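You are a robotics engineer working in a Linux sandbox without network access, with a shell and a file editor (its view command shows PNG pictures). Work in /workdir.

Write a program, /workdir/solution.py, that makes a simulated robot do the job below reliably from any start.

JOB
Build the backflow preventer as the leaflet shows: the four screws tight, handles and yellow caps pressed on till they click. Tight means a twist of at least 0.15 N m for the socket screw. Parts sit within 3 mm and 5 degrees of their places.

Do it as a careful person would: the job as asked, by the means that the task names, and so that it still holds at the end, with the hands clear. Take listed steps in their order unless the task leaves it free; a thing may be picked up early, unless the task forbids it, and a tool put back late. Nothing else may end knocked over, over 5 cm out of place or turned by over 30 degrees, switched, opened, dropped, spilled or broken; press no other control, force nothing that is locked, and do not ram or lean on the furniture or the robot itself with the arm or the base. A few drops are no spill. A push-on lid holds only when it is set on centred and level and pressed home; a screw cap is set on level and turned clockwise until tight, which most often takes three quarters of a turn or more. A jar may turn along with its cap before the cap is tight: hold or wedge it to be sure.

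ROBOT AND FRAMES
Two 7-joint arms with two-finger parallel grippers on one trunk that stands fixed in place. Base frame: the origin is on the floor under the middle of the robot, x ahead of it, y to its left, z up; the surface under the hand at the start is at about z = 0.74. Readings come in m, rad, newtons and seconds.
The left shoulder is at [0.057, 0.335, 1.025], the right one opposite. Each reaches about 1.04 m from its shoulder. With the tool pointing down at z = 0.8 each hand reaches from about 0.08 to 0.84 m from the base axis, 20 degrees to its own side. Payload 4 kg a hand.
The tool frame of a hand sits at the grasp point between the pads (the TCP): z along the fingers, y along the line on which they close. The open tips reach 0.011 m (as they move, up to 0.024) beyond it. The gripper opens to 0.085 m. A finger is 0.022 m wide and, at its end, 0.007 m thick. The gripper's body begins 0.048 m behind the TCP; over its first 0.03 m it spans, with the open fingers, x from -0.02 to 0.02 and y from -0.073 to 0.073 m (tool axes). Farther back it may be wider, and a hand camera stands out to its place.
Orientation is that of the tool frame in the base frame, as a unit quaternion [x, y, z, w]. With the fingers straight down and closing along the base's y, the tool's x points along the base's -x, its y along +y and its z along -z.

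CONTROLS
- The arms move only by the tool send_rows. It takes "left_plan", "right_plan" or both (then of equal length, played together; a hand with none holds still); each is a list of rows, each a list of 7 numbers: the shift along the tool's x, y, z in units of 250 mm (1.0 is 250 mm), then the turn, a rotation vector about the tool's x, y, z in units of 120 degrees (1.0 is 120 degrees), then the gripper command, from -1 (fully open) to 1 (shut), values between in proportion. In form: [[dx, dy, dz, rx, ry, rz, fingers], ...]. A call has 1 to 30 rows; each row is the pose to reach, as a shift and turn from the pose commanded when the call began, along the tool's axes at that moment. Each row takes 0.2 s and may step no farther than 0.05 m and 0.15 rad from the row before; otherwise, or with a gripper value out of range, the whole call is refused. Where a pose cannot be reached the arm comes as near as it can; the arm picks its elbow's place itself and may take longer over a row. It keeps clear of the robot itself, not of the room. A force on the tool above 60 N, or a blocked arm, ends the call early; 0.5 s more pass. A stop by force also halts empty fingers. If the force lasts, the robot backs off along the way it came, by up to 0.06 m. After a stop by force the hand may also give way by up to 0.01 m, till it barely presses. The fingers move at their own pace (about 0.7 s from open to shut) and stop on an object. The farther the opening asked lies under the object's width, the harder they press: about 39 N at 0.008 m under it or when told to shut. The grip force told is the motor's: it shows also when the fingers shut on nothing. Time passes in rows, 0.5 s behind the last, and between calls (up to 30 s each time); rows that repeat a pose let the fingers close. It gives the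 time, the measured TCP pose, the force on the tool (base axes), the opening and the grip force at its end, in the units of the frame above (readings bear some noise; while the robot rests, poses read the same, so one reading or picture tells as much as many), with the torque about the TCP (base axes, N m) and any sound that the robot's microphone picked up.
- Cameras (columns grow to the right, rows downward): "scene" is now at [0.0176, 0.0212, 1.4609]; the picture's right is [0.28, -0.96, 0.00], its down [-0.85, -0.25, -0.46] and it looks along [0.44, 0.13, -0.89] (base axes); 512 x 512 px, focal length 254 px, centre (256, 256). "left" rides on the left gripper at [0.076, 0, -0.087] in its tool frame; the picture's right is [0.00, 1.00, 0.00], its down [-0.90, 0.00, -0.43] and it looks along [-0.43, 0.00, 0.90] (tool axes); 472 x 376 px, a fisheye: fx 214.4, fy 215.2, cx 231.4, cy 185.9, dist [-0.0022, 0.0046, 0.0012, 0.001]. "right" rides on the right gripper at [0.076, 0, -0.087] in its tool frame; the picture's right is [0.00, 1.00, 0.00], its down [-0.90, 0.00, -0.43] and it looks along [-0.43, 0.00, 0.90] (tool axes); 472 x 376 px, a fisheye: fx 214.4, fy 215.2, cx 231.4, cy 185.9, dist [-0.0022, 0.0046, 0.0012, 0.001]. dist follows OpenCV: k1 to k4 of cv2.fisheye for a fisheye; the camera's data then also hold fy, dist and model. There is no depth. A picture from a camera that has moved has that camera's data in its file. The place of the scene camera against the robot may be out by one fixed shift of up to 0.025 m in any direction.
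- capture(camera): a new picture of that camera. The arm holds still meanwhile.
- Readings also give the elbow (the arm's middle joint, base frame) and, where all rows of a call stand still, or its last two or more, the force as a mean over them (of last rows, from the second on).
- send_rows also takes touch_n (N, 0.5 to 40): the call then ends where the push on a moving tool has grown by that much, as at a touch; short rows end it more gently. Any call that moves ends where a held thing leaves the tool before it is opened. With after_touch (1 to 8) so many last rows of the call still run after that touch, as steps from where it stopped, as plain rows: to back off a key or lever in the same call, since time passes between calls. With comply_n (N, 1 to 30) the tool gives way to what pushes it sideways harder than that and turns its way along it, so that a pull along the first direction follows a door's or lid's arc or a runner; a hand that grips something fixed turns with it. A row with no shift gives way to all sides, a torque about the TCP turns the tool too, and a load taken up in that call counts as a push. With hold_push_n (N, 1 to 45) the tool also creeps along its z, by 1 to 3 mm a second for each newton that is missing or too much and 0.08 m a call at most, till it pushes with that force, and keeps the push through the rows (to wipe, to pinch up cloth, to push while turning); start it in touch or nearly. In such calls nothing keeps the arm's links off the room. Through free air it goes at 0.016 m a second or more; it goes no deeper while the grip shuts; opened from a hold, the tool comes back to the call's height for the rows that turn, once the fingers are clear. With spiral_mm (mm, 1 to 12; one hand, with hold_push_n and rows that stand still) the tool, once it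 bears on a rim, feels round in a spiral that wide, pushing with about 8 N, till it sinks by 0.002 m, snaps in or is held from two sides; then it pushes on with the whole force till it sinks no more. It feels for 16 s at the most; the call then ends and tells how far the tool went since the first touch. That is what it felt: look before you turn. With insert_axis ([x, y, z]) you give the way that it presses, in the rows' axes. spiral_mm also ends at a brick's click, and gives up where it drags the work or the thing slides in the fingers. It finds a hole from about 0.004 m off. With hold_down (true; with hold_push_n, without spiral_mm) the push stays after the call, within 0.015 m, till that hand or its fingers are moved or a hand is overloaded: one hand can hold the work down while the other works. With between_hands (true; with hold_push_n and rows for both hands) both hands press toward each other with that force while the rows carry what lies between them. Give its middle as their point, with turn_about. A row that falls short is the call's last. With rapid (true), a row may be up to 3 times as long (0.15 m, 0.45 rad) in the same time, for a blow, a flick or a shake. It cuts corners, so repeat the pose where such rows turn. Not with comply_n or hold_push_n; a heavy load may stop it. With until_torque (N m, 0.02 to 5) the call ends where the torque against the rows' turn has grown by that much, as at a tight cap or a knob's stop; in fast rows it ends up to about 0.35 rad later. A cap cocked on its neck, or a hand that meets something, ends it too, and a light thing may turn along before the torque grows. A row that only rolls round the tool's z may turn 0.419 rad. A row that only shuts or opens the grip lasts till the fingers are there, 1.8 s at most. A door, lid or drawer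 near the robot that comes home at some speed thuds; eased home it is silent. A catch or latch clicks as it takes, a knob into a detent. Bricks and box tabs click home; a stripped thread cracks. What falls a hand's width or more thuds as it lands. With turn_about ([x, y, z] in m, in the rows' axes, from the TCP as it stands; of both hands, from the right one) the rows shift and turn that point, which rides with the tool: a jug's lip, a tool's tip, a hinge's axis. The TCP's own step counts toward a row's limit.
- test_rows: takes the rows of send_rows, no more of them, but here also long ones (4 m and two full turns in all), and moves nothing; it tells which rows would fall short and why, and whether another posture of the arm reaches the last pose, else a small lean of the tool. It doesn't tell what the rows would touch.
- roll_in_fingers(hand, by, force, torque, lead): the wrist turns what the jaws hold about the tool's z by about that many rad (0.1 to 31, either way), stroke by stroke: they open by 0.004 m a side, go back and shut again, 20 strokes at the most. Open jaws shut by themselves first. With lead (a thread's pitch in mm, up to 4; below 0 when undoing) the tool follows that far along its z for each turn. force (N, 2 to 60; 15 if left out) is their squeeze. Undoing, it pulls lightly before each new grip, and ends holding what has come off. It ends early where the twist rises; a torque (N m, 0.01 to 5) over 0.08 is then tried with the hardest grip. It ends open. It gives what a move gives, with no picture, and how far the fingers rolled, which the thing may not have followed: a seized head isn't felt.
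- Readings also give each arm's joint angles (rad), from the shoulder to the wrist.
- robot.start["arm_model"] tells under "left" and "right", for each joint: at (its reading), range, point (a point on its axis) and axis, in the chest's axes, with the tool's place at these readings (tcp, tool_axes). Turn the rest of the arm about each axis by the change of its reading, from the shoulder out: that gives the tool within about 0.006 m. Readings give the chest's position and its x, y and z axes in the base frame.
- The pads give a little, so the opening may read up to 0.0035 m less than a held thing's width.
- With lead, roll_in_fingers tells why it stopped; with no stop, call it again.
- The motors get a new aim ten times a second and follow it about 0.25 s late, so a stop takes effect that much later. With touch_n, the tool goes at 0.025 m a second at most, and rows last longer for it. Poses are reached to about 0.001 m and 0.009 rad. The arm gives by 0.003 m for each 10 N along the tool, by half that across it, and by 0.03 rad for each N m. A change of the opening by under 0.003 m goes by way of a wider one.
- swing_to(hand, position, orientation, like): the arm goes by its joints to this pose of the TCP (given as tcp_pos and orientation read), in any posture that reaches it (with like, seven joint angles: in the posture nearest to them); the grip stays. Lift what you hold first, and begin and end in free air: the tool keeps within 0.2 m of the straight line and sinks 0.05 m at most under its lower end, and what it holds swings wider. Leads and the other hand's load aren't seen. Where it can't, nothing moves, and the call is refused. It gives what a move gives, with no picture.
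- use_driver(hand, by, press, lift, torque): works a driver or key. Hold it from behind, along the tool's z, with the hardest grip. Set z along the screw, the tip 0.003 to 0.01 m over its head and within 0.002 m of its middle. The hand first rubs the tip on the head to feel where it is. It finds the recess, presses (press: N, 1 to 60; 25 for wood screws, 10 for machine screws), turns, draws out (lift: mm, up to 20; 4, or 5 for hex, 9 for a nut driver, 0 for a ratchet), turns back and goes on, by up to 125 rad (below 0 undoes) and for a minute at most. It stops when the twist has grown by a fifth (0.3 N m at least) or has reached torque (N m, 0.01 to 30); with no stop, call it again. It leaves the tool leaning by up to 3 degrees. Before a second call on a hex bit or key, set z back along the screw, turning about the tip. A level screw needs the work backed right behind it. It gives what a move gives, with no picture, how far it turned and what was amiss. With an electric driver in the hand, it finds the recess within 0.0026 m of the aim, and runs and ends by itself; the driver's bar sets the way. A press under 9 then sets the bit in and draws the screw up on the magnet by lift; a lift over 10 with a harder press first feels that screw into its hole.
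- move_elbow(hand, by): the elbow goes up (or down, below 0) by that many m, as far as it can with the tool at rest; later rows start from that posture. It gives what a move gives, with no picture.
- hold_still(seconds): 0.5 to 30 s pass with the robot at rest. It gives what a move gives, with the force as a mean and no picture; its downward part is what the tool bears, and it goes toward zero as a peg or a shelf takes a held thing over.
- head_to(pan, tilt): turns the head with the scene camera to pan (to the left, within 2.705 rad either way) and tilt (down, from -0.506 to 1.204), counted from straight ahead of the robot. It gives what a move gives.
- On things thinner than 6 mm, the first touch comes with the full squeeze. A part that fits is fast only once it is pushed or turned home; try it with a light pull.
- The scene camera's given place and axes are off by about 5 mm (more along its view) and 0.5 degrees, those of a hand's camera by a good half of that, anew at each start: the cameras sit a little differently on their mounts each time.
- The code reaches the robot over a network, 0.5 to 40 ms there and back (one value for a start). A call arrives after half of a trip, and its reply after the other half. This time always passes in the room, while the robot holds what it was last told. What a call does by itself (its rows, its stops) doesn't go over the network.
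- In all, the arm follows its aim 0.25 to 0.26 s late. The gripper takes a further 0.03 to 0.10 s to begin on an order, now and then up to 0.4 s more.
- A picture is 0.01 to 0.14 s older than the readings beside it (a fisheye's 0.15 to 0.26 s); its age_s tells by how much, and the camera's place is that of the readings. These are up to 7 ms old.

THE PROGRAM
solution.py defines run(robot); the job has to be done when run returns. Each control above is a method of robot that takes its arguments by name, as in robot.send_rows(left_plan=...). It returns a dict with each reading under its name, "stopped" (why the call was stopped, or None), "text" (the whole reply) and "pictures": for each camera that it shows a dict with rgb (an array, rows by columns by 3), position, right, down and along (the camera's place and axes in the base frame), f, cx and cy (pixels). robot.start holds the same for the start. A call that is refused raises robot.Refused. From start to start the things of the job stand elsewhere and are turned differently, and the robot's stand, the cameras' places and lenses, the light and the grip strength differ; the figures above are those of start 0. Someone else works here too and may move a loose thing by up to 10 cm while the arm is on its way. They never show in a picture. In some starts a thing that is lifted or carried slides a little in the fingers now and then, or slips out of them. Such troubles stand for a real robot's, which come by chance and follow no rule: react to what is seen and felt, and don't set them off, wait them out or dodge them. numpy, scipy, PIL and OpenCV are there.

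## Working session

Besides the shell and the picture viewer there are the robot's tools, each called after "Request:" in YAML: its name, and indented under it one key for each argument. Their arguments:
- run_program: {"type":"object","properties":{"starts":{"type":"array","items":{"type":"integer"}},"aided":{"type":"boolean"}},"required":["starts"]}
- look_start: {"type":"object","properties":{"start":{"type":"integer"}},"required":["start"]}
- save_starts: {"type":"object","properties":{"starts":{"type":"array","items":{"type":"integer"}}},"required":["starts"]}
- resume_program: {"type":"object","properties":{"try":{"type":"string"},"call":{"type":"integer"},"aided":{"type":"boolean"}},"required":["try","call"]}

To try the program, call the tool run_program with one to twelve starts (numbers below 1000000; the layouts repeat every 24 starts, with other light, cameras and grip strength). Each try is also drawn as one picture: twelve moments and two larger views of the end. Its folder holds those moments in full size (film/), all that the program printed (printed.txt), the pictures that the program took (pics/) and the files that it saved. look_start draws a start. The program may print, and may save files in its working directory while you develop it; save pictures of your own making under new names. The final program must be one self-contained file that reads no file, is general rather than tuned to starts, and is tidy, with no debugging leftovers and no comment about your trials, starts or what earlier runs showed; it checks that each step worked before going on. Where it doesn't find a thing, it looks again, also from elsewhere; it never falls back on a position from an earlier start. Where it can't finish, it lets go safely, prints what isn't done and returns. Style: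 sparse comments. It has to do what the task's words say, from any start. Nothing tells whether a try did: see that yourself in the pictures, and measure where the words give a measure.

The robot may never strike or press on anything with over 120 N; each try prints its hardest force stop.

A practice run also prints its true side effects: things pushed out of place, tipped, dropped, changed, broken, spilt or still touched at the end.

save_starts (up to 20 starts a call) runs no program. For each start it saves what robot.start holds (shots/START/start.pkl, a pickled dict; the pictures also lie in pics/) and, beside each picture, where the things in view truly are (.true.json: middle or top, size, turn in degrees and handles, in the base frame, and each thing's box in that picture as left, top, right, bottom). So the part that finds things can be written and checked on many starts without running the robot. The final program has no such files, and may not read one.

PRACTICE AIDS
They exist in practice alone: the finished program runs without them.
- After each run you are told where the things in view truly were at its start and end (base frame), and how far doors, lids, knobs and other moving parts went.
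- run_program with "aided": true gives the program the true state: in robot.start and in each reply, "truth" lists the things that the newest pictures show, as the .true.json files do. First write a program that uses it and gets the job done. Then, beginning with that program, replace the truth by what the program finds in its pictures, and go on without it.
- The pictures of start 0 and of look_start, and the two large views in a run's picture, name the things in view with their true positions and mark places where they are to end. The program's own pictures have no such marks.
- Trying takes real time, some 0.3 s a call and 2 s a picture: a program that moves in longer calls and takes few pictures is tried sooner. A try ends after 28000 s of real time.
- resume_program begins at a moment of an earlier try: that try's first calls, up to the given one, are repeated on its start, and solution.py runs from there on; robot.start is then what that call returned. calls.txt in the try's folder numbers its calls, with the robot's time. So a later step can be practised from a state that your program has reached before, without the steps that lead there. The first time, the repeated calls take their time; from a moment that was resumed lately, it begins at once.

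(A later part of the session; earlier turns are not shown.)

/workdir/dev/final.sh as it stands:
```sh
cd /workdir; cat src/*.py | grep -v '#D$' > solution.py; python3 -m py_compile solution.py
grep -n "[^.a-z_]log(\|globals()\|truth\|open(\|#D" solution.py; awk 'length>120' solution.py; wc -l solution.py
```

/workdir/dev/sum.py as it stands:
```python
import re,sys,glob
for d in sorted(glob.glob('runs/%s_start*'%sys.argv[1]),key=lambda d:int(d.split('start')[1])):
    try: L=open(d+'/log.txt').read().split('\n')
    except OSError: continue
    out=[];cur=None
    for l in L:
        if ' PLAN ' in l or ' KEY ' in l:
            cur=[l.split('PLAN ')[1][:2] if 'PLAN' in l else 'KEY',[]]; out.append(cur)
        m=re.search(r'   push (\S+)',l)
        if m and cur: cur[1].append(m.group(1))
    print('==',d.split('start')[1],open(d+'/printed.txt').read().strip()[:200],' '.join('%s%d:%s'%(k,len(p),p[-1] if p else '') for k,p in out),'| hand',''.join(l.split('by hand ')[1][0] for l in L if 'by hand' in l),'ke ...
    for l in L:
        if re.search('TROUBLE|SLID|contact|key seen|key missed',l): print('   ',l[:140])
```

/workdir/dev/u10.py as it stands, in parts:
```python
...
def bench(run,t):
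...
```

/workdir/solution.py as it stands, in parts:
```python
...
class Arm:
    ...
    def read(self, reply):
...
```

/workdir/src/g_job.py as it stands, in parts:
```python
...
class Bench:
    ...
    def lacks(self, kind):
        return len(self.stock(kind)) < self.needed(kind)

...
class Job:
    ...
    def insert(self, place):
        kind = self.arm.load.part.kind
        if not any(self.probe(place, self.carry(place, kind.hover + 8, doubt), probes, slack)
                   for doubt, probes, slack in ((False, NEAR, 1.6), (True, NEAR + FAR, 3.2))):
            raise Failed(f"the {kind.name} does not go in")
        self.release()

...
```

```bash
cd /workdir; python3 dev/sum.py 036 2>&1 | tail -40; grep -v "    \. " runs/036_start96/log.txt | cut -c1-200 | head -90
```

```text
== 85  se4:0.0 se0: se2:-1.1 po2:0.1 po3:0.1 ga11:1.1 co2:-0.4 sc2:0.4 sc2:0.2 sc3:0.4 sc2:0.3 KEY3:-0.1 ha2:-0.0 ha4:-0.1 ca4:-4.5 ca2:-0.3 ca3:0.8 | hand F keytight 4 snaps 5 thuds 0
     203.9 #100 TROUBLE the seat is not where it was @415
== 96 Not done: a gasket was not found. Still to fit: gasket, cover, screw, handle, cap. The screws are not tight. se0: se2:0.3 se2:-0.2 po2:0.2 po40:-0.9 ga0: ga0: ga0: ga0: ga0: ga0: ga0: ga0: ga0: ga0: ga0: ga0: | hand  keytight 0 snaps 0 thuds 0
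     143.7 #65 TROUBLE the fingers missed the seat @312
     418.0 #198 SLID
     491.0 #241 TROUBLE the gasket slipped out of the fingers @726
     580.6 #281 TROUBLE no hand can take a gasket to its place @969
     746.8 #327 TROUBLE the gasket slipped out of the fingers @1234
     883.1 #373 TROUBLE the gasket slipped out of the fingers @1463
    3888.4 #1501 TROUBLE a gasket could not be fitted @5443
    6047.3 #2334 TROUBLE a gasket was not found @7905
== 97  se2:-0.0 se2:-0.1 po2:-0.1 po2:-0.0 ga2:2.4 co2:0.0 sc3:-2.3 sc2:0.5 sc2:0.2 sc2:0.2 ha2:-0.1 ha2:0.2 ca2:0.1 ca3:-0.1 ca3:0.0 | hand TTTT keytight 0 snaps 5 thuds 0
== 98  sc0: ca0: se4:0.3 se2:-0.8 po2:0.1 po2:0.9 ga2:4.9 co3:-0.3 sc2:0.4 sc2:0.4 sc2:0.6 sc2:0.2 KEY2:0.0 ha3:-0.1 ha3:0.6 ca3:-1.7 ca0: ca3:-1.4 ca0: ca53:10.5 ca0: ca3:-1.6 | hand TF keytight 4 snaps 5 thuds 0
    1493.3 #643 TROUBLE the cap is not where it was @2288
    1663.7 #716 TROUBLE the cap slipped out of the fingers @2495
    1884.5 #833 TROUBLE the cap does not go in @2779
== 99  se2:0.2 se2:-0.1 po2:0.1 po2:-0.1 ga2:2.0 co2:-0.2 sc4:0.5 sc2:0.3 sc2:0.4 sc2:0.4 ha2:0.0 ha3:-0.0 ca2:-0.0 ca3:-0.4 ca3:-0.1 | hand TTTT keytight 0 snaps 5 thuds 0
== 100  se2:-0.1 se3:-0.2 po2:-0.2 po2:0.1 ga2:1.2 co2:-0.3 sc2:1.4 sc2:0.2 sc0: sc2:0.2 sc2:0.7 KEY2:-0.1 ha2:0.3 ha2:-0.1 ca3:-5.6 ca2:-0.1 ca3:-0.3 | hand F keytight 4 snaps 6 thuds 0
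     380.1 #204 TROUBLE the screw is not where it was @534
== 101  se3:0.2 se2:0.5 po2:-0.0 po2:0.1 ga2:3.7 co2:0.1 sc2:0.4 sc2:0.6 sc4:0.2 sc2:0.3 KEY2:0.8 ha2:0.1 ha2:-0.0 ca2:-0.1 ca3:-4.8 ca2:0.1 | hand F keytight 4 snaps 5 thuds 0
    1066.0 #466    key missed 4.3 [-0.5 -0.3  0.3]
    1079.0 #473    key seen 0.68 [-2.4   2.4   1.15] [-1.93  2.71  1.63]
== 102  se2:0.3 se2:0.2 po2:-0.2 po2:-0.1 ga2:0.7 co2:0.0 sc2:0.6 sc2:0.0 sc2:0.6 sc2:0.2 ha2:0.3 ha4:-0.4 ca2:0.1 ca2:0.0 ca2:0.0 | hand TTTT keytight 0 snaps 5 thuds 0
== 103  se2:-0.0 se2:-0.1 po2:0.1 po2:0.1 ga3:0.8 co2:-0.4 sc2:0.5 sc2:0.3 sc2:0.6 sc2:0.5 ha2:-0.2 ha2:-0.1 ca3:-0.2 ca2:0.1 ca2:-0.2 | hand TTTT keytight 0 snaps 5 thuds 0
== 104  se2:-0.0 se2:0.1 po2:-0.2 po2:0.2 ga2:1.3 co2:-0.1 sc2:0.2 sc2:0.0 sc2:0.7 sc2:0.5 ha2:-0.1 ha2:0.0 ca3:-0.2 ca2:-0.3 ca0: ca2:3.9 | hand TTTT keytight 0 snaps 5 thuds 1
    1151.7 #508 TROUBLE the cap slipped out of the fingers @1918
== 105  ca0: se2:0.1 se3:0.1 po2:-0.3 po2:-0.2 ga2:1.5 co2:-0.5 sc2:0.3 sc2:0.4 sc2:0.5 sc2:0.4 ha2:0.0 ha3:0.0 ca3:-1.7 ca4:-1.9 ca3:-0.3 | hand TTTT keytight 0 snaps 5 thuds 0
== 106  ha0: ha0: se2:0.2 se4:-0.2 po2:0.0 po2:0.1 ga2:1.6 co2:-0.4 sc2:0.3 sc2:0.9 sc2:0.4 sc2:0.4 ha2:0.3 ha2:-0.1 ca2:0.9 ca3:-0.9 ca2:0.1 | hand TTTT keytight 0 snaps 5 thuds 0
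  19.3 #5 body 0.74 [512. 152. 800.]
  43.1 #22 flange 0.89 [498.  144.5 800. ]
  99.9 #58 calibrated [494.96 140.22 800.76] -0.03 [ 2.58  2.07  0.64 -1.1   6.69  1.41] [ 1.11 -0.6  -0.17 -1.98 -0.4  -2.01]
  99.9 #58    found seat 0.80 [446.57 202.4  740.  ] -0
  99.9 #58    found cap 0.78 [335.34 128.75 740.  ] -0
  99.9 #58    found seat 0.77 [209.87 -10.91 740.  ] -0
  99.9 #58    found cap 0.75 [324.25 179.12 740.  ] -0
  99.9 #58    found gasket 0.75 [353.9 307.9 758. ] 4
  99.9 #58    found cap 0.74 [433.85 126.59 740.  ] -0
  99.9 #58    found screw 0.68 [413.53 275.91 740.  ] -0
  99.9 #58    found poppet 0.66 [ 249.66 -110.95  740.  ] -0
  99.9 #58    found poppet 0.65 [279.59 -62.82 740.  ] -0
  99.9 #58    found handle 0.60 [443.49  59.38 740.  ] 15
  99.9 #58    found key in its block 0.60 [498.04 356.7  740.  ] 178
  99.9 #58    found handle 0.56 [276.76  64.29 740.  ] 149
  99.9 #58    found cover 0.55 [260.38 381.27 740.  ] 11
  99.9 #58    found screw 0.51 [476.99 -86.07 740.  ] -0
  99.9 #58    found screw 0.44 [ 320.7  -137.26  740.  ] -0
  99.9 #58    found screw 0.39 [ 302.57 -181.09  740.  ] -0
  99.9 #58    later cap [-61.1  -13.67 -60.  ] 3.246564993742896
  99.9 #58    later screw [-81.5  135.65 -60.  ] 0.001223542586920079
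  99.9 #58    later handle [-51.42 -80.87 -60.  ] 0.15847454071454894
  99.9 #58    later screw [ -17.84 -226.3   -60.  ] 0.0005702252843138744
  99.9 #58 PLAN seat right cost 4.7 tilt 0.00 w 31+14 [-285.01 -151.29  -60.  ] -> [  0.  21. -10.] tilt 0.00 @291
 136.2 #61    close look 0.65 [-0.16 -0.32] 0.0
 140.2 #63    gap 0.0
 143.7 #65 TROUBLE the fingers missed the seat @312
 181.2 #89    found seat 0.80 [446.57 202.4  740.  ] -0
 181.2 #89    found cap 0.78 [335.34 128.75 740.  ] -0
 181.2 #89    found cap 0.75 [324.25 179.12 740.  ] -0
 181.2 #89    found gasket 0.75 [353.9 307.9 758. ] 4
 181.2 #89    found cap 0.74 [433.85 126.59 740.  ] -0
 181.2 #89    found screw 0.68 [413.53 275.91 740.  ] -0
 181.2 #89    found poppet 0.66 [ 249.66 -110.95  740.  ] -0
 181.2 #89    found poppet 0.65 [279.59 -62.82 740.  ] -0
 181.2 #89    found handle 0.60 [443.49  59.38 740.  ] 15
 181.2 #89    found key in its block 0.60 [498.04 356.7  740.  ] 178
 181.2 #89    found handle 0.56 [276.76  64.29 740.  ] 149
 181.2 #89    found cover 0.55 [260.38 381.27 740.  ] 11
 181.2 #89    found screw 0.51 [476.99 -86.07 740.  ] -0
 181.2 #89    found screw 0.44 [ 320.7  -137.26  740.  ] -0
 181.2 #89    found screw 0.39 [ 302.57 -181.09  740.  ] -0
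 181.2 #89 SIGHTING seat 0.71 [288.36  17.19 749.75] [0. 0. 1.] @367
 249.2 #107    sightings 
      flat 0.59/465 [287.9  17.1 749.8] 1.00 
      prop 0.48/469 [287.9  17.3 749.9] 1.00 
      prop 0.47/469 [287.9  17.2 749.9] 1.00 
      prop 0.47/465 [288.   17.1 750. ] 1.00 
      prop 0.47/465 [288.   17.1 750. ] 1.00
 249.2 #108 EXAMINED seat 4 (array([287.92,  17.12, 749.75]), array([0., 0., 1.])) None @432
 249.2 #108 PLAN seat left cost 4.1 tilt 0.00 w 31+14 [-206.98 -123.22  -60.  ] -> [  0.  21. -10.] tilt 0.00 @433
 281.9 #119    push 6.9 [-0.29 -0.28] [ 0.2 -0.2 -0.5] 
 284.4 #120    push 0.3 [ 0.04 -0.36] [-0.3 -0.3  0.4] 
 288.9 #124    inspect seat 0.91 0.7
 288.9 #124 PLAN seat right cost 6.3 tilt 0.15 w 31+14 [-48.43  62.16 -60.  ] -> [  0. -21. -10.] tilt 0.15 @462
 304.7 #130    close look 0.72 [ 0.13 -0.09] 0.0
 319.2 #140    push 8.2 [ 0.09 -0.06] [ 0.3 -0.3 -0.5] 
 321.9 #141    push -0.2 [0.28 0.34] [-0.3 -0.3  1.2] 
 326.5 #145    inspect seat 0.60 -3.9
 326.5 #145 PLAN poppet left cost 1.0 tilt 0.00 w 15+14 [-215.26 -203.16  -60.  ] -> [ 0. 21. -2.] tilt 0.00 @502
 341.4 #150    close look 0.75 [-0.46 -0.11] 0.0
 355.1 #158    push 9.0 [-0.41 -0.84] [ 0.1  0.1 -0.3] 
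 357.7 #159    push 0.2 [0.32 0.57] [-0.5 -0.1  0.5] 
 362.2 #163    inspect poppet 0.67 -1.6
 362.2 #163 PLAN poppet left cost 0.1 tilt 0.00 w 15+14 [-245.15 -251.31  -60.  ] -> [  0. -21.  -2.] tilt 0.00 @536
 372.1 #167    close look 0.77 [-0.33 -0.16] 0.0
 387.3 #176    push 9.7 [0.03 0.11] [ 0.1 -1.1  0.1] 
 389.6 #177    push 3.0 [-0.08 -0.05] [-0.4 -0.1  0.3] 
 391.0 #178    push 3.1 [-0.27 -0.29] [-0.1  0.3  1. ] 
 392.6 #179    push 3.0 [-0.56  0.33] [-0.2  0.5  0.3] 
 394.2 #180    push 2.8 [-0.06 -1.47] [0.7 1.  0.4] 
 395.8 #181    push 2.8 [ 1.14 -0.27] [-1.  -0.1 -0.4] 
 397.5 #182    push 3.0 [-0.06  0.73] [-0.8  0.5  0.7] 
 399.0 #183    push 3.1 [-0.39  0.29] [1.2 0.6 4.3] 
 400.4 #184    push 3.2 [-0.6   0.06] [ 1.7  0.8 -0.2] 
 402.0 #185    push 3.2 [-1.21 -0.71] [ 1.4  1.2 -0.1] 
 403.5 #186    push 3.2 [-0.21 -1.8 ] [-0.1  0.5 -0.2] 
 405.2 #187    push 3.0 [ 1.59 -0.1 ] [ 0.  -0.8 -0.1] 
 407.1 #188    push 3.0 [1.59 0.6 ] [-0.6  0.5 -0.4] 
 408.7 #189    push 3.0 [1.07 0.92] [-0.3 -0.7  2.8] 
 410.1 #190    push 3.0 [0.14 0.93] [ 0.9 -2.1 -0.3] 
 418.0 #198    in hand poppet [-2.18  4.49 -5.89] match 0.72 worth 0.68 still 0.53
 418.0 #198 SLID
 422.1 #201    push 10.4 [ 0.81 -0.  ] [0.5 0.3 0. ] 
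 423.6 #202    push 9.9 [-0.29 -0.37] [0.  0.4 2.4] 
 425.1 #203    push 9.9 [0.4  0.16] [0.2 0.2 0.3] 
 426.6 #204    push 9.3 [-1.49  0.56] [-0.1  0.1  0.2] 
 428.2 #205    push 10.1 [-0.49 -1.12] [0.3 0.6 0.6] 
 429.9 #206    push 9.8 [ 1.   -0.73] [0.8 0.5 1. ] 
 431.4 #207    push 9.7 [0.9  0.37] [-1.4  0.6  3.5] 
```

```bash
cd /workdir; wc -l src/*.py; grep -n "def search\|def sweep\|def examine\|faint\|was not found" src/*.py | head -30
```

```text
   204 src/a_geometry.py
    33 src/b_models.py
   173 src/c_vision.py
   277 src/d_arm.py
   569 src/e_finding.py
   203 src/f_planning.py
   861 src/g_job.py
  2320 total
src/g_job.py:394:    def sweep(self, arm, offset):
src/g_job.py:420:        raise Failed("the body was not found")
src/g_job.py:436:            raise Failed("the body's flange was not found")
src/g_job.py:453:    def examine(self, rough):
src/g_job.py:472:    def search(self, kind):
src/g_job.py:473:        """Follows up sightings till no part of this kind lacks. A faint find counts only if no clear one turns up."""
src/g_job.py:474:        bench, sightings, faint = self.bench, self.sightings(kind), {}
src/g_job.py:480:                    faint[seen] = seen.score + rough.score
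src/g_job.py:485:            bench.add_found(max(faint, key=faint.get, default=None))
src/g_job.py:487:            raise Lost(f"a {kind.name} was not found")
src/g_job.py:496:        raise Lost("the key was not found")
```

```bash
cd /workdir; sed -n 385,500p src/g_job.py; grep -v "    \. \|    found\|    push" runs/036_start96/log.txt | cut -c1-170 | sed -n 28,130p
```

```text
    # -- looking

    def view_from(self, arm, pose):
        while arm.spare_room(arm.pulled_in(pose)) < 0:
            pose = shifted(pose, (10, 0, 0))
        self.use(arm)
        arm.glide(pose)
        return arm.look()

    def sweep(self, arm, offset):
        """Pictures of the whole bench: its front, the body and what lies behind it."""
        self.use(arm)
        self.rise()
        rows = [y + offset for y in (170, -20, -220)][::arm.sign]
        spots = ([(-210, y, 190, -0.15) for y in rows] + [(-70, y, 190, -0.2) for y in rows[::-1]]
                 + [(-30, side * 110 * arm.sign - 20 + offset, 200, -0.55) for side in (1, -1)])
        arm.aim_fingers(OPEN)
        return [self.view_from(arm, self.guess @ tool(spot[:3], PI, spot[3]) @ frame(-CAMERA)) for spot in spots]

    def circle(self, arm, body):
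        """Pictures of the flange from all sides."""
        ahead = arm.azimuth(body[:3, 3]) - heading(body)
        spots = ((180, -0.3, -30, -90, 75), (250, 0, -10, -20, 55), (180, -0.1, -35, 0, 55), (110, 0, -10, 10, 55),
                 (50, 0, -10, -10, 60), (140, -0.2, -25, 90, 75), (180, -0.2, -150, 100, 150))
        return [self.view_from(arm, body @ tool((x, y * arm.sign, z), ahead + math.radians(yaw) * arm.sign, tilt))
                for yaw, tilt, x, y, z in spots]

    def spot_body(self):
        for head in (None, (0.0, 0.9), (0.5, 0.9), (-0.5, 0.9)):
            if head:
                self.robot.head_to(pan=head[0], tilt=head[1])
            score, body = find_body(View(self.robot.capture(camera="scene")["pictures"]["scene"]))
            log('body', '%.2f' % score, body[:3, 3])  #D
            if score > 0.15:
                return body
        raise Failed("the body was not found")

    def survey(self):
        for arm in self.arms:
            arm.move(shifted(arm.pose, (-60, 0, 40)))
            arm.unfold()
        guess = self.spot_body()
        first, second = sorted(self.arms, key=lambda arm: np.linalg.norm(arm.shoulder - guess[:3, 3]))
        self.scouts, self.guess = [first, second], guess
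        for offset in OFFSETS:
            views = self.sweep(first, offset)
            score, body = find_flange(views[3:], guess)
            log('flange', '%.2f' % score, body[:3, 3])  #D
            if score > 0.15:
                break
        else:
            raise Failed("the body's flange was not found")
        close = self.circle(first, body)
        body = calibrate(views[3:] + close, body, first.mount, [10, 10, 5, 0.05])
        others = self.circle(second, body)
        calibrate(others, body, second.mount, [0.5, 0.5, 0.5, 0.005])
        log('calibrated', body[:3, 3], '%.2f' % np.degrees(heading(body)), first.mount * [1, 1, 1, 1e3, 1e3, 1e3], second.mount * [1, 1, 1, 1e3, 1e3, 1e3])  #D
        if abs(body[2, 3] - FLANGE_HEIGHT - TABLE) < 3:
            body[2, 3] = TABLE + FLANGE_HEIGHT
        self.bench = Bench(self.arms, body, find_leaflet(views[3:], body))
        views += close + others[-1:]
        self.bench.take_stock(views, THINGS)
        if any(map(self.bench.lacks, THINGS)):
            self.scouts.reverse()
            views = self.sweep(second, 0) + others + close[-1:]
            self.bench.take_stock(views, THINGS)
        self.bench.map_clutter(views)

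    def examine(self, rough):
        """Looks at a part closely from several sides; returns it as it lies, if it is there."""
        bench, views = self.bench, []
        around = bench.surroundings(rough.pose)
        for turn in (-2.1, -0.7, 0.7, 2.1):
            option = best_view(self.arms, rough, turn, bench.built(), around, self.arm)
            if option.cost < 25:
                option.arm.aim_fingers(OPEN)
                self.travel(option.arm, option.grasp)
                views.append(option.arm.look())
        found = bench.find_exactly(views, rough) if views else None
        log('EXAMINED', rough.kind.name, len(views), found and (found.middle, found.pose[:3, 2]), truth(self, rough))  #D
        return found

    def sightings(self, kind):
        """Rough sightings of parts that have fallen, been moved or been missed, from either hand's camera in turn."""
        for offset, (arm, find) in product(OFFSETS, zip(self.scouts, (self.bench.find_lost, self.bench.find_missed))):
            yield from find(self.sweep(arm, offset), kind)[:3]

    def search(self, kind):
        """Follows up sightings till no part of this kind lacks. A faint find counts only if no clear one turns up."""
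        bench, sightings, faint = self.bench, self.sightings(kind), {}
        while bench.lacks(kind) and (rough := next(sightings, None)):
            log('SIGHTING', kind.name, '%.2f' % rough.score, rough.middle, rough.pose[:3, 2])  #D
            with suppress(Failed):
                seen = self.examine(rough)
                if seen and seen.score + rough.score < 0.6:
                    faint[seen] = seen.score + rough.score
                else:
                    bench.add_found(seen)
            bench.tried.append(rough)
        if bench.lacks(kind):
            bench.add_found(max(faint, key=faint.get, default=None))
        if bench.lacks(kind):
            raise Lost(f"a {kind.name} was not found")

    def find_block(self):
        bench = self.bench
        for offset, arm in product(OFFSETS, self.scouts):
            if bench.lacks(BLOCK):
                bench.take_stock(self.sweep(arm, offset), [BLOCK])
            if not bench.lacks(BLOCK):
                return bench.stock(BLOCK)[0]
        raise Lost("the key was not found")

    def look_closely(self, part):
        """Finds a standing part anew in a picture from close by; returns how it has moved."""
        if part.examined:
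 362.2 #163 PLAN poppet left cost 0.1 tilt 0.00 w 15+14 [-245.15 -251.31  -60.  ] -> [  0. -21.  -2.] tilt 0.00 @536
 372.1 #167    close look 0.77 [-0.33 -0.16] 0.0
 418.0 #198    in hand poppet [-2.18  4.49 -5.89] match 0.72 worth 0.68 still 0.53
 418.0 #198 SLID
 464.6 #229    inspect poppet 0.61 -3.0
 464.6 #229 PLAN gasket right cost 8.2 tilt 0.00 w 56+14 [-141.15  167.6   -42.  ] -> [0. 0. 0.] tilt 0.00 @684
 479.6 #235    close look 0.82 [-0.16 -0.25] 0.0
 491.0 #241 TROUBLE the gasket slipped out of the fingers @726
 522.5 #262 SIGHTING gasket 0.68 [458.47 173.46 791.44] [ 0.81  0.   -0.59] @844
 580.6 #280    sightings 
      prop 0.55/419 [458.4 173.4 791.3] -0.59 
      flat 0.19/533 [447.5 168.1 765.6] 0.45 
      flat 0.16/537 [444.9 162.7 765.6] 0.45 
      prop 0.15/638 [453.4 172.4 784. ] 0.43 
      prop 0.13/534 [445.7 162.8 765.4] 0.43
 580.6 #281 EXAMINED gasket 4 (array([458.42, 173.36, 791.26]), array([ 0.81,  0.  , -0.59])) None @963
 580.6 #281 TROUBLE no hand can take a gasket to its place @969
 637.9 #301 SIGHTING gasket 0.66 [458.39 173.56 791.47] [-0.81 -0.    0.59] @1081
 696.2 #319    sightings 
      prop 0.48/656 [458.5 173.4 791.1] 0.59 
      prop 0.18/441 [460.  170.3 783.5] 0.74 
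      prop 0.16/374 [465.4 173.9 775.4] 0.43 
      prop 0.14/422 [466.  174.1 784.2] 0.46 
      flat 0.13/448 [451.7 167.9 765.6] 0.45
 696.2 #320 EXAMINED gasket 4 (array([458.46, 173.38, 791.1 ]), array([-0.81,  0.  ,  0.59])) None @1207
 696.2 #320 PLAN gasket left cost 42.3 tilt 0.68 w 56+14 [-35.23  33.14  -9.85] -> [-245.   15.  -60.] tilt 0.45 @1213
 746.8 #327 TROUBLE the gasket slipped out of the fingers @1234
 774.3 #347 SIGHTING gasket 0.71 [460.16 169.89 792.56] [-0.84 -0.    0.54] @1332
 832.0 #365    sightings 
      prop 0.55/698 [460.4 169.9 792.4] 0.54 
      prop 0.19/607 [454.2 165.9 776.7] 0.46 
      prop 0.18/620 [453.7 166.  777.1] 0.47 
      prop 0.18/513 [457.4 168.7 775.7] 0.44 
      prop 0.18/504 [457.6 168.8 774.9] 0.43
 832.0 #366 EXAMINED gasket 4 (array([460.38, 169.93, 792.4 ]), array([-0.84,  0.  ,  0.54])) None @1435
 832.0 #366 PLAN gasket left cost 50.4 tilt 0.76 w 56+14 [-33.25  29.69  -8.46] -> [-245.   15.  -60.] tilt 0.45 @1443
 883.1 #373 TROUBLE the gasket slipped out of the fingers @1463
 911.6 #394 SIGHTING gasket 0.69 [460.81 168.06 793.01] [-0.86 -0.    0.51] @1551
 968.8 #412    sightings 
      prop 0.48/687 [460.9 167.5 792.5] 0.51 
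      flat 0.19/538 [449.3 161.2 765.6] 0.45 
      prop 0.18/573 [453.5 165.7 775. ] 0.43 
      prop 0.16/547 [450.1 162.2 767.2] 0.43 
      prop 0.16/553 [451.2 164.7 774.5] 0.44
 968.8 #413 EXAMINED gasket 4 None None @1653
1015.4 #431 SIGHTING gasket 0.44 [ 364.63 -346.56  759.6 ] [0. 0. 1.] @1688
1051.3 #447    sightings 
      flat 0.19/678 [ 368.1 -367.5  741.6] 1.00 
      flat 0.19/636 [ 347.3 -367.2  741.6] 1.00 
      prop 0.15/677 [ 368.7 -367.6  741.7] 1.00 
      flat 0.15/612 [ 330.7 -366.6  741.6] 1.00 
      prop 0.13/617 [ 319.6 -407.1  771.9] 0.45
1051.3 #448 EXAMINED gasket 4 None None @1766
1103.2 #469 SIGHTING gasket 0.18 [464.62 173.   812.66] [-0.99 -0.15  0.03] @1847
1158.2 #486    sightings 
      prop 0.20/606 [457.  160.9 776.8] 0.44 
      prop 0.20/498 [461.2 162.5 776.8] 0.46 
      prop 0.18/615 [458.3 162.9 782.2] 0.46 
      prop 0.14/491 [465.3 164.7 774.8] 0.02 
      flat 0.12/308 [464.4 167.6 765.6] 0.45
1158.2 #487 EXAMINED gasket 4 None None @1932
1158.2 #487 SIGHTING gasket 0.17 [ 350.65 -338.53  765.59] [-0.06 -0.89  0.45] @1932
1218.5 #505    sightings 
      flat 0.18/775 [ 357.6 -368.3  741.6] 1.00 
      flat 0.14/763 [ 365.5 -367.5  741.6] 1.00 
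      flat 0.12/802 [ 313.7 -368.   741.6] 1.00 
      prop 0.12/841 [ 300.7 -380.2  768.8] 0.42 
      prop 0.11/960 [ 313.4 -364.4  757.2] 0.89
1218.5 #506 EXAMINED gasket 4 None None @1991
1260.5 #525 SIGHTING gasket 0.52 [ 352.01 -343.86  759.6 ] [0. 0. 1.] @2019
1301.0 #541    sightings 
      flat 0.32/809 [ 326.4 -355.9  765.6] 0.45 
      flat 0.26/780 [ 311.7 -354.3  765.6] 0.45 
      flat 0.23/805 [ 322.7 -354.1  765.6] 0.45 
      flat 0.18/896 [ 368.4 -367.3  741.6] 1.00 
      flat 0.17/851 [ 352.  -368.3  741.6] 1.00
1301.0 #542 EXAMINED gasket 4 (array([ 326.39, -355.92,  765.59]), array([0.05, 0.89, 0.45])) None @2079
1301.0 #542 PLAN gasket right cost 19.4 tilt 0.51 w 3+14 [-168.37 -497.66  -35.14] -> [-199.54 -188.93  -33.9 ] tilt 0.42 @2080
1399.6 #575    sightings
1399.6 #576 EXAMINED gasket 4 None None @2152
1442.5 #596 SIGHTING gasket 0.69 [460.93 167.83 792.94] [-0.86  0.    0.51] @2234
1500.2 #614    sightings 
      prop 0.50/693 [460.8 167.8 792.7] 0.51 
      prop 0.19/612 [454.3 165.5 776.6] 0.46 
      flat 0.15/524 [449.7 165.9 765.6] 0.45 
      prop 0.15/542 [450.2 165.3 767.1] 0.43 
      prop 0.14/560 [450.8 165.1 774.2] 0.44
1500.2 #615 EXAMINED gasket 4 None None @2330
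1549.6 #633 SIGHTING gasket 0.43 [ 351.71 -346.6   759.6 ] [0. 0. 1.] @2361
1587.1 #649    sightings 
      flat 0.24/829 [ 338.7 -353.8  765.6] 0.45 
      prop 0.21/826 [ 338.2 -353.7  764.8] 0.42 
      flat 0.20/822 [ 368.2 -366.7  741.6] 1.00 
      flat 0.18/826 [ 349.4 -368.   741.6] 1.00 
      flat 0.14/781 [ 321.4 -367.2  741.6] 1.00
1587.1 #650 EXAMINED gasket 4 None None @2427
1637.9 #671 SIGHTING gasket 0.20 [459.75 160.26 813.58] [-0.93 -0.14  0.33] @2515
1692.4 #689    sightings 
      prop 0.22/512 [458.1 166.3 777.4] 0.42 
      prop 0.17/552 [463.  166.2 792.1] 0.43 
      prop 0.14/542 [452.1 163.6 775.4] 0.47 
      flat 0.14/341 [457.1 166.1 765.6] 0.45 
      prop 0.12/301 [464.1 160.3 773.4] 0.47
```

```bash
cd /workdir; sed -n 500,640p src/g_job.py; sed -n 800,861p src/g_job.py; grep -n "time" src/d_arm.py | head
```

```text
        if part.examined:
            return np.eye(4)
        view, built = self.arm.look(), self.bench.built()
        if hidden(part.spots, view.eye, built) > 0.5:
            log('   close look: hidden')  #D
            return np.eye(4)
        seen = refine([view], part.kind, part.pose, (6, 4, 3, 2, 1.5), built)
        log('   close look', '%.2f' % seen.score, (seen.pose - part.pose)[:2, 3], '%.1f' % np.degrees(heading(seen.pose) - heading(part.pose)))  #D
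        if max(seen.score, 0.6 * view.match(*seen.placed, built)) < 0.25 or distance(seen.pose, part.pose) > 4:
            self.bench.loose.remove(part)
            raise Failed(f"the {part.kind.name} is not where it was")
        moved, part.pose = seen.pose @ inverse(part.pose), seen.pose
        return moved

    # -- one part

    def approach(self, part, option, gap):
        """Brings the hand before the part; returns the grasp as a close look corrects it."""
        self.use(option.arm)
        option.arm.aim_fingers(gap)
        self.travel(option.arm, option.grasp @ at(z=-LOOK_BACK))
        return self.look_closely(part) @ option.grasp

    def close_on(self, part, option, grasp):
        arm = self.arm
        try:
            self.feel_along(between(arm.pose, grasp, 5))
            arm.align(grasp, (0, 0, 20), 0.8)
            arm.fingers(0)
            if not -4.5 < arm.gap - option.width < 2:
                log('   gap', arm.gap)  #D
                arm.fingers(option.width + option.margin)
                arm.move(grasp @ at(z=-LOOK_BACK), 8)
                raise Failed(f"the fingers missed the {part.kind.name}")
        except Failed:
            self.bench.loose.remove(part)
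            self.bench.failures.append(grasp)
            raise

    def pick(self, part, option):
        arm = option.arm
        grasp = self.approach(part, option, option.width + option.margin)
        self.close_on(part, option, grasp)
        held = inverse(arm.pose) @ part.pose
        held[1, 3] -= apply(held, part.kind.middle)[1]
        arm.load = Load(part, held, option.width)
        self.bench.loose.remove(part)
        if part.kind.rest and abs(part.pose[2, 3] - self.bench.table[2, 3] - part.kind.rest) < 3:
            self.bench.clutter = np.vstack([self.bench.clutter, part.points])
        lifted = shifted(arm.pose, 3 * UP)
        arm.follow([lifted] + between(lifted, grasp @ inverse(option.grasp) @ option.leave, 8), 0)

    def carry(self, place, lift, doubt=False):
        """Takes the held part to lift above place; returns the tool's pose that has it in place."""
        arm, load = self.arm, self.arm.load
        if doubt and load.part.kind is KEY:
            self.sight_key()
        self.travel(arm, shifted(place @ inverse(load.held), lift * UP))
        slid = find_slide(arm.look(), arm.pose, load) if doubt and load.part.kind is not KEY else None
        if slid is not None:
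            log('SLID')  #D
            load.held = slid
            way = way_down(load.part.kind, place @ inverse(slid))
            cost = self.bench.surroundings(place).cost(hand_shape(load.width + 7), way) + posture_cost(arm, way[:2])
            if cost == math.inf:
                raise Failed(f"the {load.part.kind.name} has slid in the fingers")
            arm.move(shifted(way[0], lift * UP), 5)
        return place @ inverse(load.held)

    def release(self):
        arm = self.arm
        arm.relax()
        load, arm.load = arm.load, None
        arm.fingers(load.width + 7)
        arm.level(arm.pose[2, 3] + 45, 6, 2)

    def set_down(self, place):
        part = self.arm.load.part
        self.arm.touch_down(shifted(self.carry(place, 20), -8 * UP), 2)
        self.release()
        self.bench.add_found(self.examine(Part(part.kind, place)))

    def insert(self, place):
        kind = self.arm.load.part.kind
        if not any(self.probe(place, self.carry(place, kind.hover + 8, doubt), probes, slack)
                   for doubt, probes, slack in ((False, NEAR, 1.6), (True, NEAR + FAR, 3.2))):
            raise Failed(f"the {kind.name} does not go in")
        self.release()

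    def probe(self, place, release, probes, slack):
        """Lowers the held part, feeling round for the way wherever it meets a rim; tells whether it got home."""
        arm, load, kind = self.arm, self.arm.load, self.arm.load.part.kind
        tips = apply(inverse(load.held), [(x, 0, fingertip(load.width)) for x in (-11, 11)])
        overhang = max(0, -tips[:, 2].min())
        arm.heard = ""

        def height():
            return (arm.pose @ load.held)[2, 3] - place[2, 3]

        def push(line, start, end, force):
            lifts = np.linspace(start, end, math.ceil((start - end) / 1.5) + 1)
            arm.follow([shifted(line, lift * UP) for lift in lifts], 1, touch_n=force)
            log('   push %.1f' % height(), ((arm.pose @ load.held) - place)[:2, 3], arm.force, arm.heard)  #D

        def home(line):
            if not kind.clicks:
                push(line, height() - 1, -5, 6)
                return height() < slack + overhang
            for depth, force in ((-5, 15), (-9, 25)):
                if "snap" not in arm.heard and height() > depth + 2 and (force < 20 or height() < 4):
                    push(line, height() - 1, depth, force)
                    arm.call(self.robot.hold_still, seconds=0.5)
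            return "snap" in arm.heard

        arm.move(shifted(release, (kind.entry + 2) * UP), 5, touch_n=5, settle=0)
        barrier = max(kind.entry, height() - 2.5)
        for aside in apply(at(yaw=heading(release)), probes):
            line = shifted(release, aside)
            push(line, barrier + 1.5, barrier - 2.4, 4)
            if height() < barrier - 1.2 or "snap" in arm.heard:
                if home(line):
                    return True
                barrier = height()
            elif height() > barrier + 0.7:
                barrier = height()
        arm.relax()
        arm.level(arm.pose[2, 3] + kind.hover + 8 - height(), 4)
        return False

    def drag(self, part, option):
        arm = option.arm
        press = self.approach(part, option, option.width)
        self.bench.loose.remove(part)
        self.bench.failures.append(press)
        self.feel_along(between(arm.pose, shifted(press, 3 * UP), 5))
        arm.touch_down(shifted(press, -4 * UP), 1)
        shift = (option.release - option.grasp)[:3, 3]
        down = shifted(press, (arm.pose[2, 3] - press[2, 3] - 1.3) * UP)
        arm.follow([down] + between(down, shifted(down, shift), 3), 0)
        arm.level(arm.pose[2, 3] + 6)
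        arm.move(arm.pose @ at(z=-LOOK_BACK), 10)
            return None
        arm.move(shifted(arm.pose, -1.5 * UP), settle=0)
        arm.follow([turned(arm.pose, tip(), -turn * UP) for turn in np.linspace(0, KEY_STROKE, 15)[1:]], 1,
                   until_torque=KEY_TIGHT)
        resisted, end = bool(arm.stopped), tip()[2] - head
        log('   key', '%.1f %.1f' % (met, end), (tip() - (line @ held)[:3, 3])[:2], arm.force, resisted, '%.2f' % wrapped(heading(line) - heading(arm.pose)), arm.torque[2])  #D
        eased = turned(arm.pose, tip(), 0.09 * UP)
        arm.follow([eased, eased, shifted(eased, 4 * UP), shifted(eased, (7 - end) * UP)], 0)
        return resisted and end < -2

    def turn_key(self, screw):
        start = key_on(self.arm, screw) @ at(yaw=KEY_STROKE / 2)
        for doubt, probes in ((False, NEAR[:4]), (True, NEAR[:6]), (True, NEAR), (True, NEAR)):
            line = self.carry(start, 18, doubt)
            for aside in apply(at(yaw=heading(line)), probes):
                tight = self.key_stroke(shifted(line, aside), start[2, 3])
                if tight:
                    return log('   key tight', true_screw(self, screw))  #D
                    return
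                if tight is None:
                    break
        raise Failed("a screw did not come tight")

    def tighten_with_key(self, screws):
        self.take_key(screws)
        for screw in screws:
            self.turn_key(screw)
        self.insert(self.arm.load.part.pose)

    def tighten(self):
        bench = self.bench
        screws = [min((part for part in bench.fitted if part.kind.shape is SCREW),
                      key=lambda part: distance(part.pose, bench.body @ at(*hole))) for hole in SCREW_HOLES]
        for screw in screws:
            self.persist(self.run_down, screw)
        if not all(self.persist(self.tighten_by_hand, screw) for screw in screws):
            self.persist(self.tighten_with_key, screws)
        self.tight = True

    def build(self):
        self.survey()
        for move in self.bench.early_moves():
            with suppress(Failed):
                self.persist(self.advance, *move, tries=1)
        for kind in KINDS.values():
            while self.bench.needed(kind):
                self.persist(self.fit_next, kind, tries=8)
            if kind.shape is SCREW:
                self.tighten()


def run(robot):
    job = Job(robot)
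    try:
        job.build()
    except Exception as trouble:
        left = [kind.name for kind in KINDS.values() if not job.bench or job.bench.needed(kind)]
        print(f"Not done: {trouble}. Still to fit: {', '.join(left)}." + " The screws are not tight." * (not job.tight))
        if job.arm:
            job.let_go()
    with suppress(Failed):
        job.use(None)
238:        """Shuts the fingers, rolls clockwise, opens them as they were and rolls back, count times."""
```

```bash
cd /workdir; grep -n "tried" src/*.py; grep -n -A22 "def persist" src/g_job.py; grep -n "^OFFSETS\|^KEY_TIGHT\|^from itertools" src/*.py; for f in runs/03[2346]_start*/log.txt; do echo "$(grep -c ' SIGHTING' $f) $f $(tail -1 $f | cut -c1-12)"; done | sort -rn | head -12; nproc
```

```text
src/g_job.py:12:        self.loose, self.fitted, self.before, self.failures, self.tried = [], [], [], [], []
src/g_job.py:79:            tries = sum(other.kind is kind and math.dist(other.middle, part.middle) < 12 for other in self.tried)
src/g_job.py:483:            bench.tried.append(rough)
688:    def persist(self, step, *arguments, tries=3):
689-        for left in reversed(range(tries)):
690-            try:
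691-                return step(*arguments)
692-            except Failed as trouble:
693-                log('TROUBLE', trouble)  #D
694-                self.bench.mishap = self.arm.pose[:3, 3]
695-                self.let_go()
696-                if not left or isinstance(trouble, Lost):
697-                    raise
698-
699-    def fit_next(self, kind):
700-        """Fits one part, after as many searches and moves on the bench as that takes."""
701-        bench = self.bench
702-        count = bench.needed(kind)
703-        for _ in range(6):
704-            self.search(kind)
705-            if bench.needed(kind) == count:
706-                self.advance(*bench.plan(kind, self.arm))
707-            if bench.needed(kind) < count:
708-                return
709-        raise Failed(f"a {kind.name} could not be fitted")
710-
src/a_geometry.py:8:from itertools import product, zip_longest
src/g_job.py:317:OFFSETS = 0, 40, -40
53 runs/036_start96/log.txt 6071.6 #2341
39 runs/034_start85/log.txt 2797.3 #1191
9 runs/033_start82/log.txt       flat 0
7 runs/033_start80/log.txt 2098.1 #938 
6 runs/033_start76/log.txt 1655.3 #745 
6 runs/033_start74/log.txt 1936.3 #816 
6 runs/033_start73/log.txt 2069.8 #911 
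5 runs/034_start95/log.txt 1979.8 #849 
5 runs/033_start78/log.txt 1688.3 #767 
4 runs/034_start93/log.txt 1523.0 #683 
4 runs/032_start61/log.txt 1519.7 #669 
3 runs/034_start88/log.txt 1591.7 #745 
2
```

```bash
cd /workdir && python3 - <<'E'
p='src/g_job.py'
s=open(p).read()
a="        while bench.lacks(kind) and (rough := next(sightings, None)):\n"
b="        while bench.lacks(kind) and len(bench.tried) < MOST_SIGHTINGS and (rough := next(sightings, None)):\n"
assert s.count(a)==1
s=s.replace(a,b)
a="OFFSETS = 0, 40, -40\n"
assert s.count(a)==1
s=s.replace(a,a+"MOST_SIGHTINGS = 16\n")
open(p,'w').write(s)
E
bash dev/final.sh; cp -r src v/src_037; python3 -c "import solution; print(solution.MOST_SIGHTINGS)"; grep -n "log(\|truth\|open(\|#D\|true_screw" solution.py; wc -l solution.py; grep -h '#D$' src/*.py | grep -v "^ *log(" | cut -c1-150 | head -70; python3 - <<'E'
import builtins, symtable, sys
sys.path.insert(0,'/workdir')
import solution
def walk(t):
    for s in t.get_symbols():
        if s.is_global() and s.is_referenced() and not hasattr(solution,s.get_name()) and not hasattr(builtins,s.get_name()):
            print('UNDEFINED',t.get_name(),s.get_name())
    for c in t.get_children(): walk(c)
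walk(symtable.symtable(open('/workdir/solution.py').read(),'s','exec'))
print('names checked')
E
```

```text
2290 solution.py
16
366:    image = np.log(np.maximum(image, 0) + 25)
701:    logs = np.log(np.maximum(image, 0) + 12) - np.log(white + 12)
749:        grey = np.log(view.rgb.mean(2) + 12)
1063:    ratio = ndimage.gaussian_filter(np.log((np.maximum(now, 0) + 25) / (np.maximum(then, 0) + 25)), (1, 1, 0))
1127:            light = np.log(np.maximum(view.sample(pixels).sum(1), 0) + 30)
2290 solution.py
        self.reply = reply  #D
    globals()['FOUND'] = [(p.score, p) for p in found]  #D
    globals()['SLIDE'] = best, worth(best), match(still), slid(*best)  #D
                    return log('   key tight', true_screw(self, screw))  #D
UNDEFINED top x
UNDEFINED top y
UNDEFINED top p
UNDEFINED top side
UNDEFINED top edge
UNDEFINED top turn
UNDEFINED top kind
UNDEFINED top self
UNDEFINED top points
UNDEFINED top highest
names checked
```

```bash
cd /workdir; grep -n "\.reply\|FOUND\|SLIDE\b" solution.py; grep -n -A4 "def top" solution.py
```

```text
900:    def toppled(self, tilt, level):
901-        pose = spin(y=tilt) @ frame(-self.middle)
902-        return shifted(pose, -self.shape.lowest(pose) * UP), level
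903-
904-    @cached_property
--
964:    def top(self):
965-        points = self.points
966-        highest = points[points[:, 2] > points[:, 2].max() - 0.5]
967-        return np.array([*(highest.min(0) + highest.max(0))[:2] / 2, points[:, 2].max()])
968-
```

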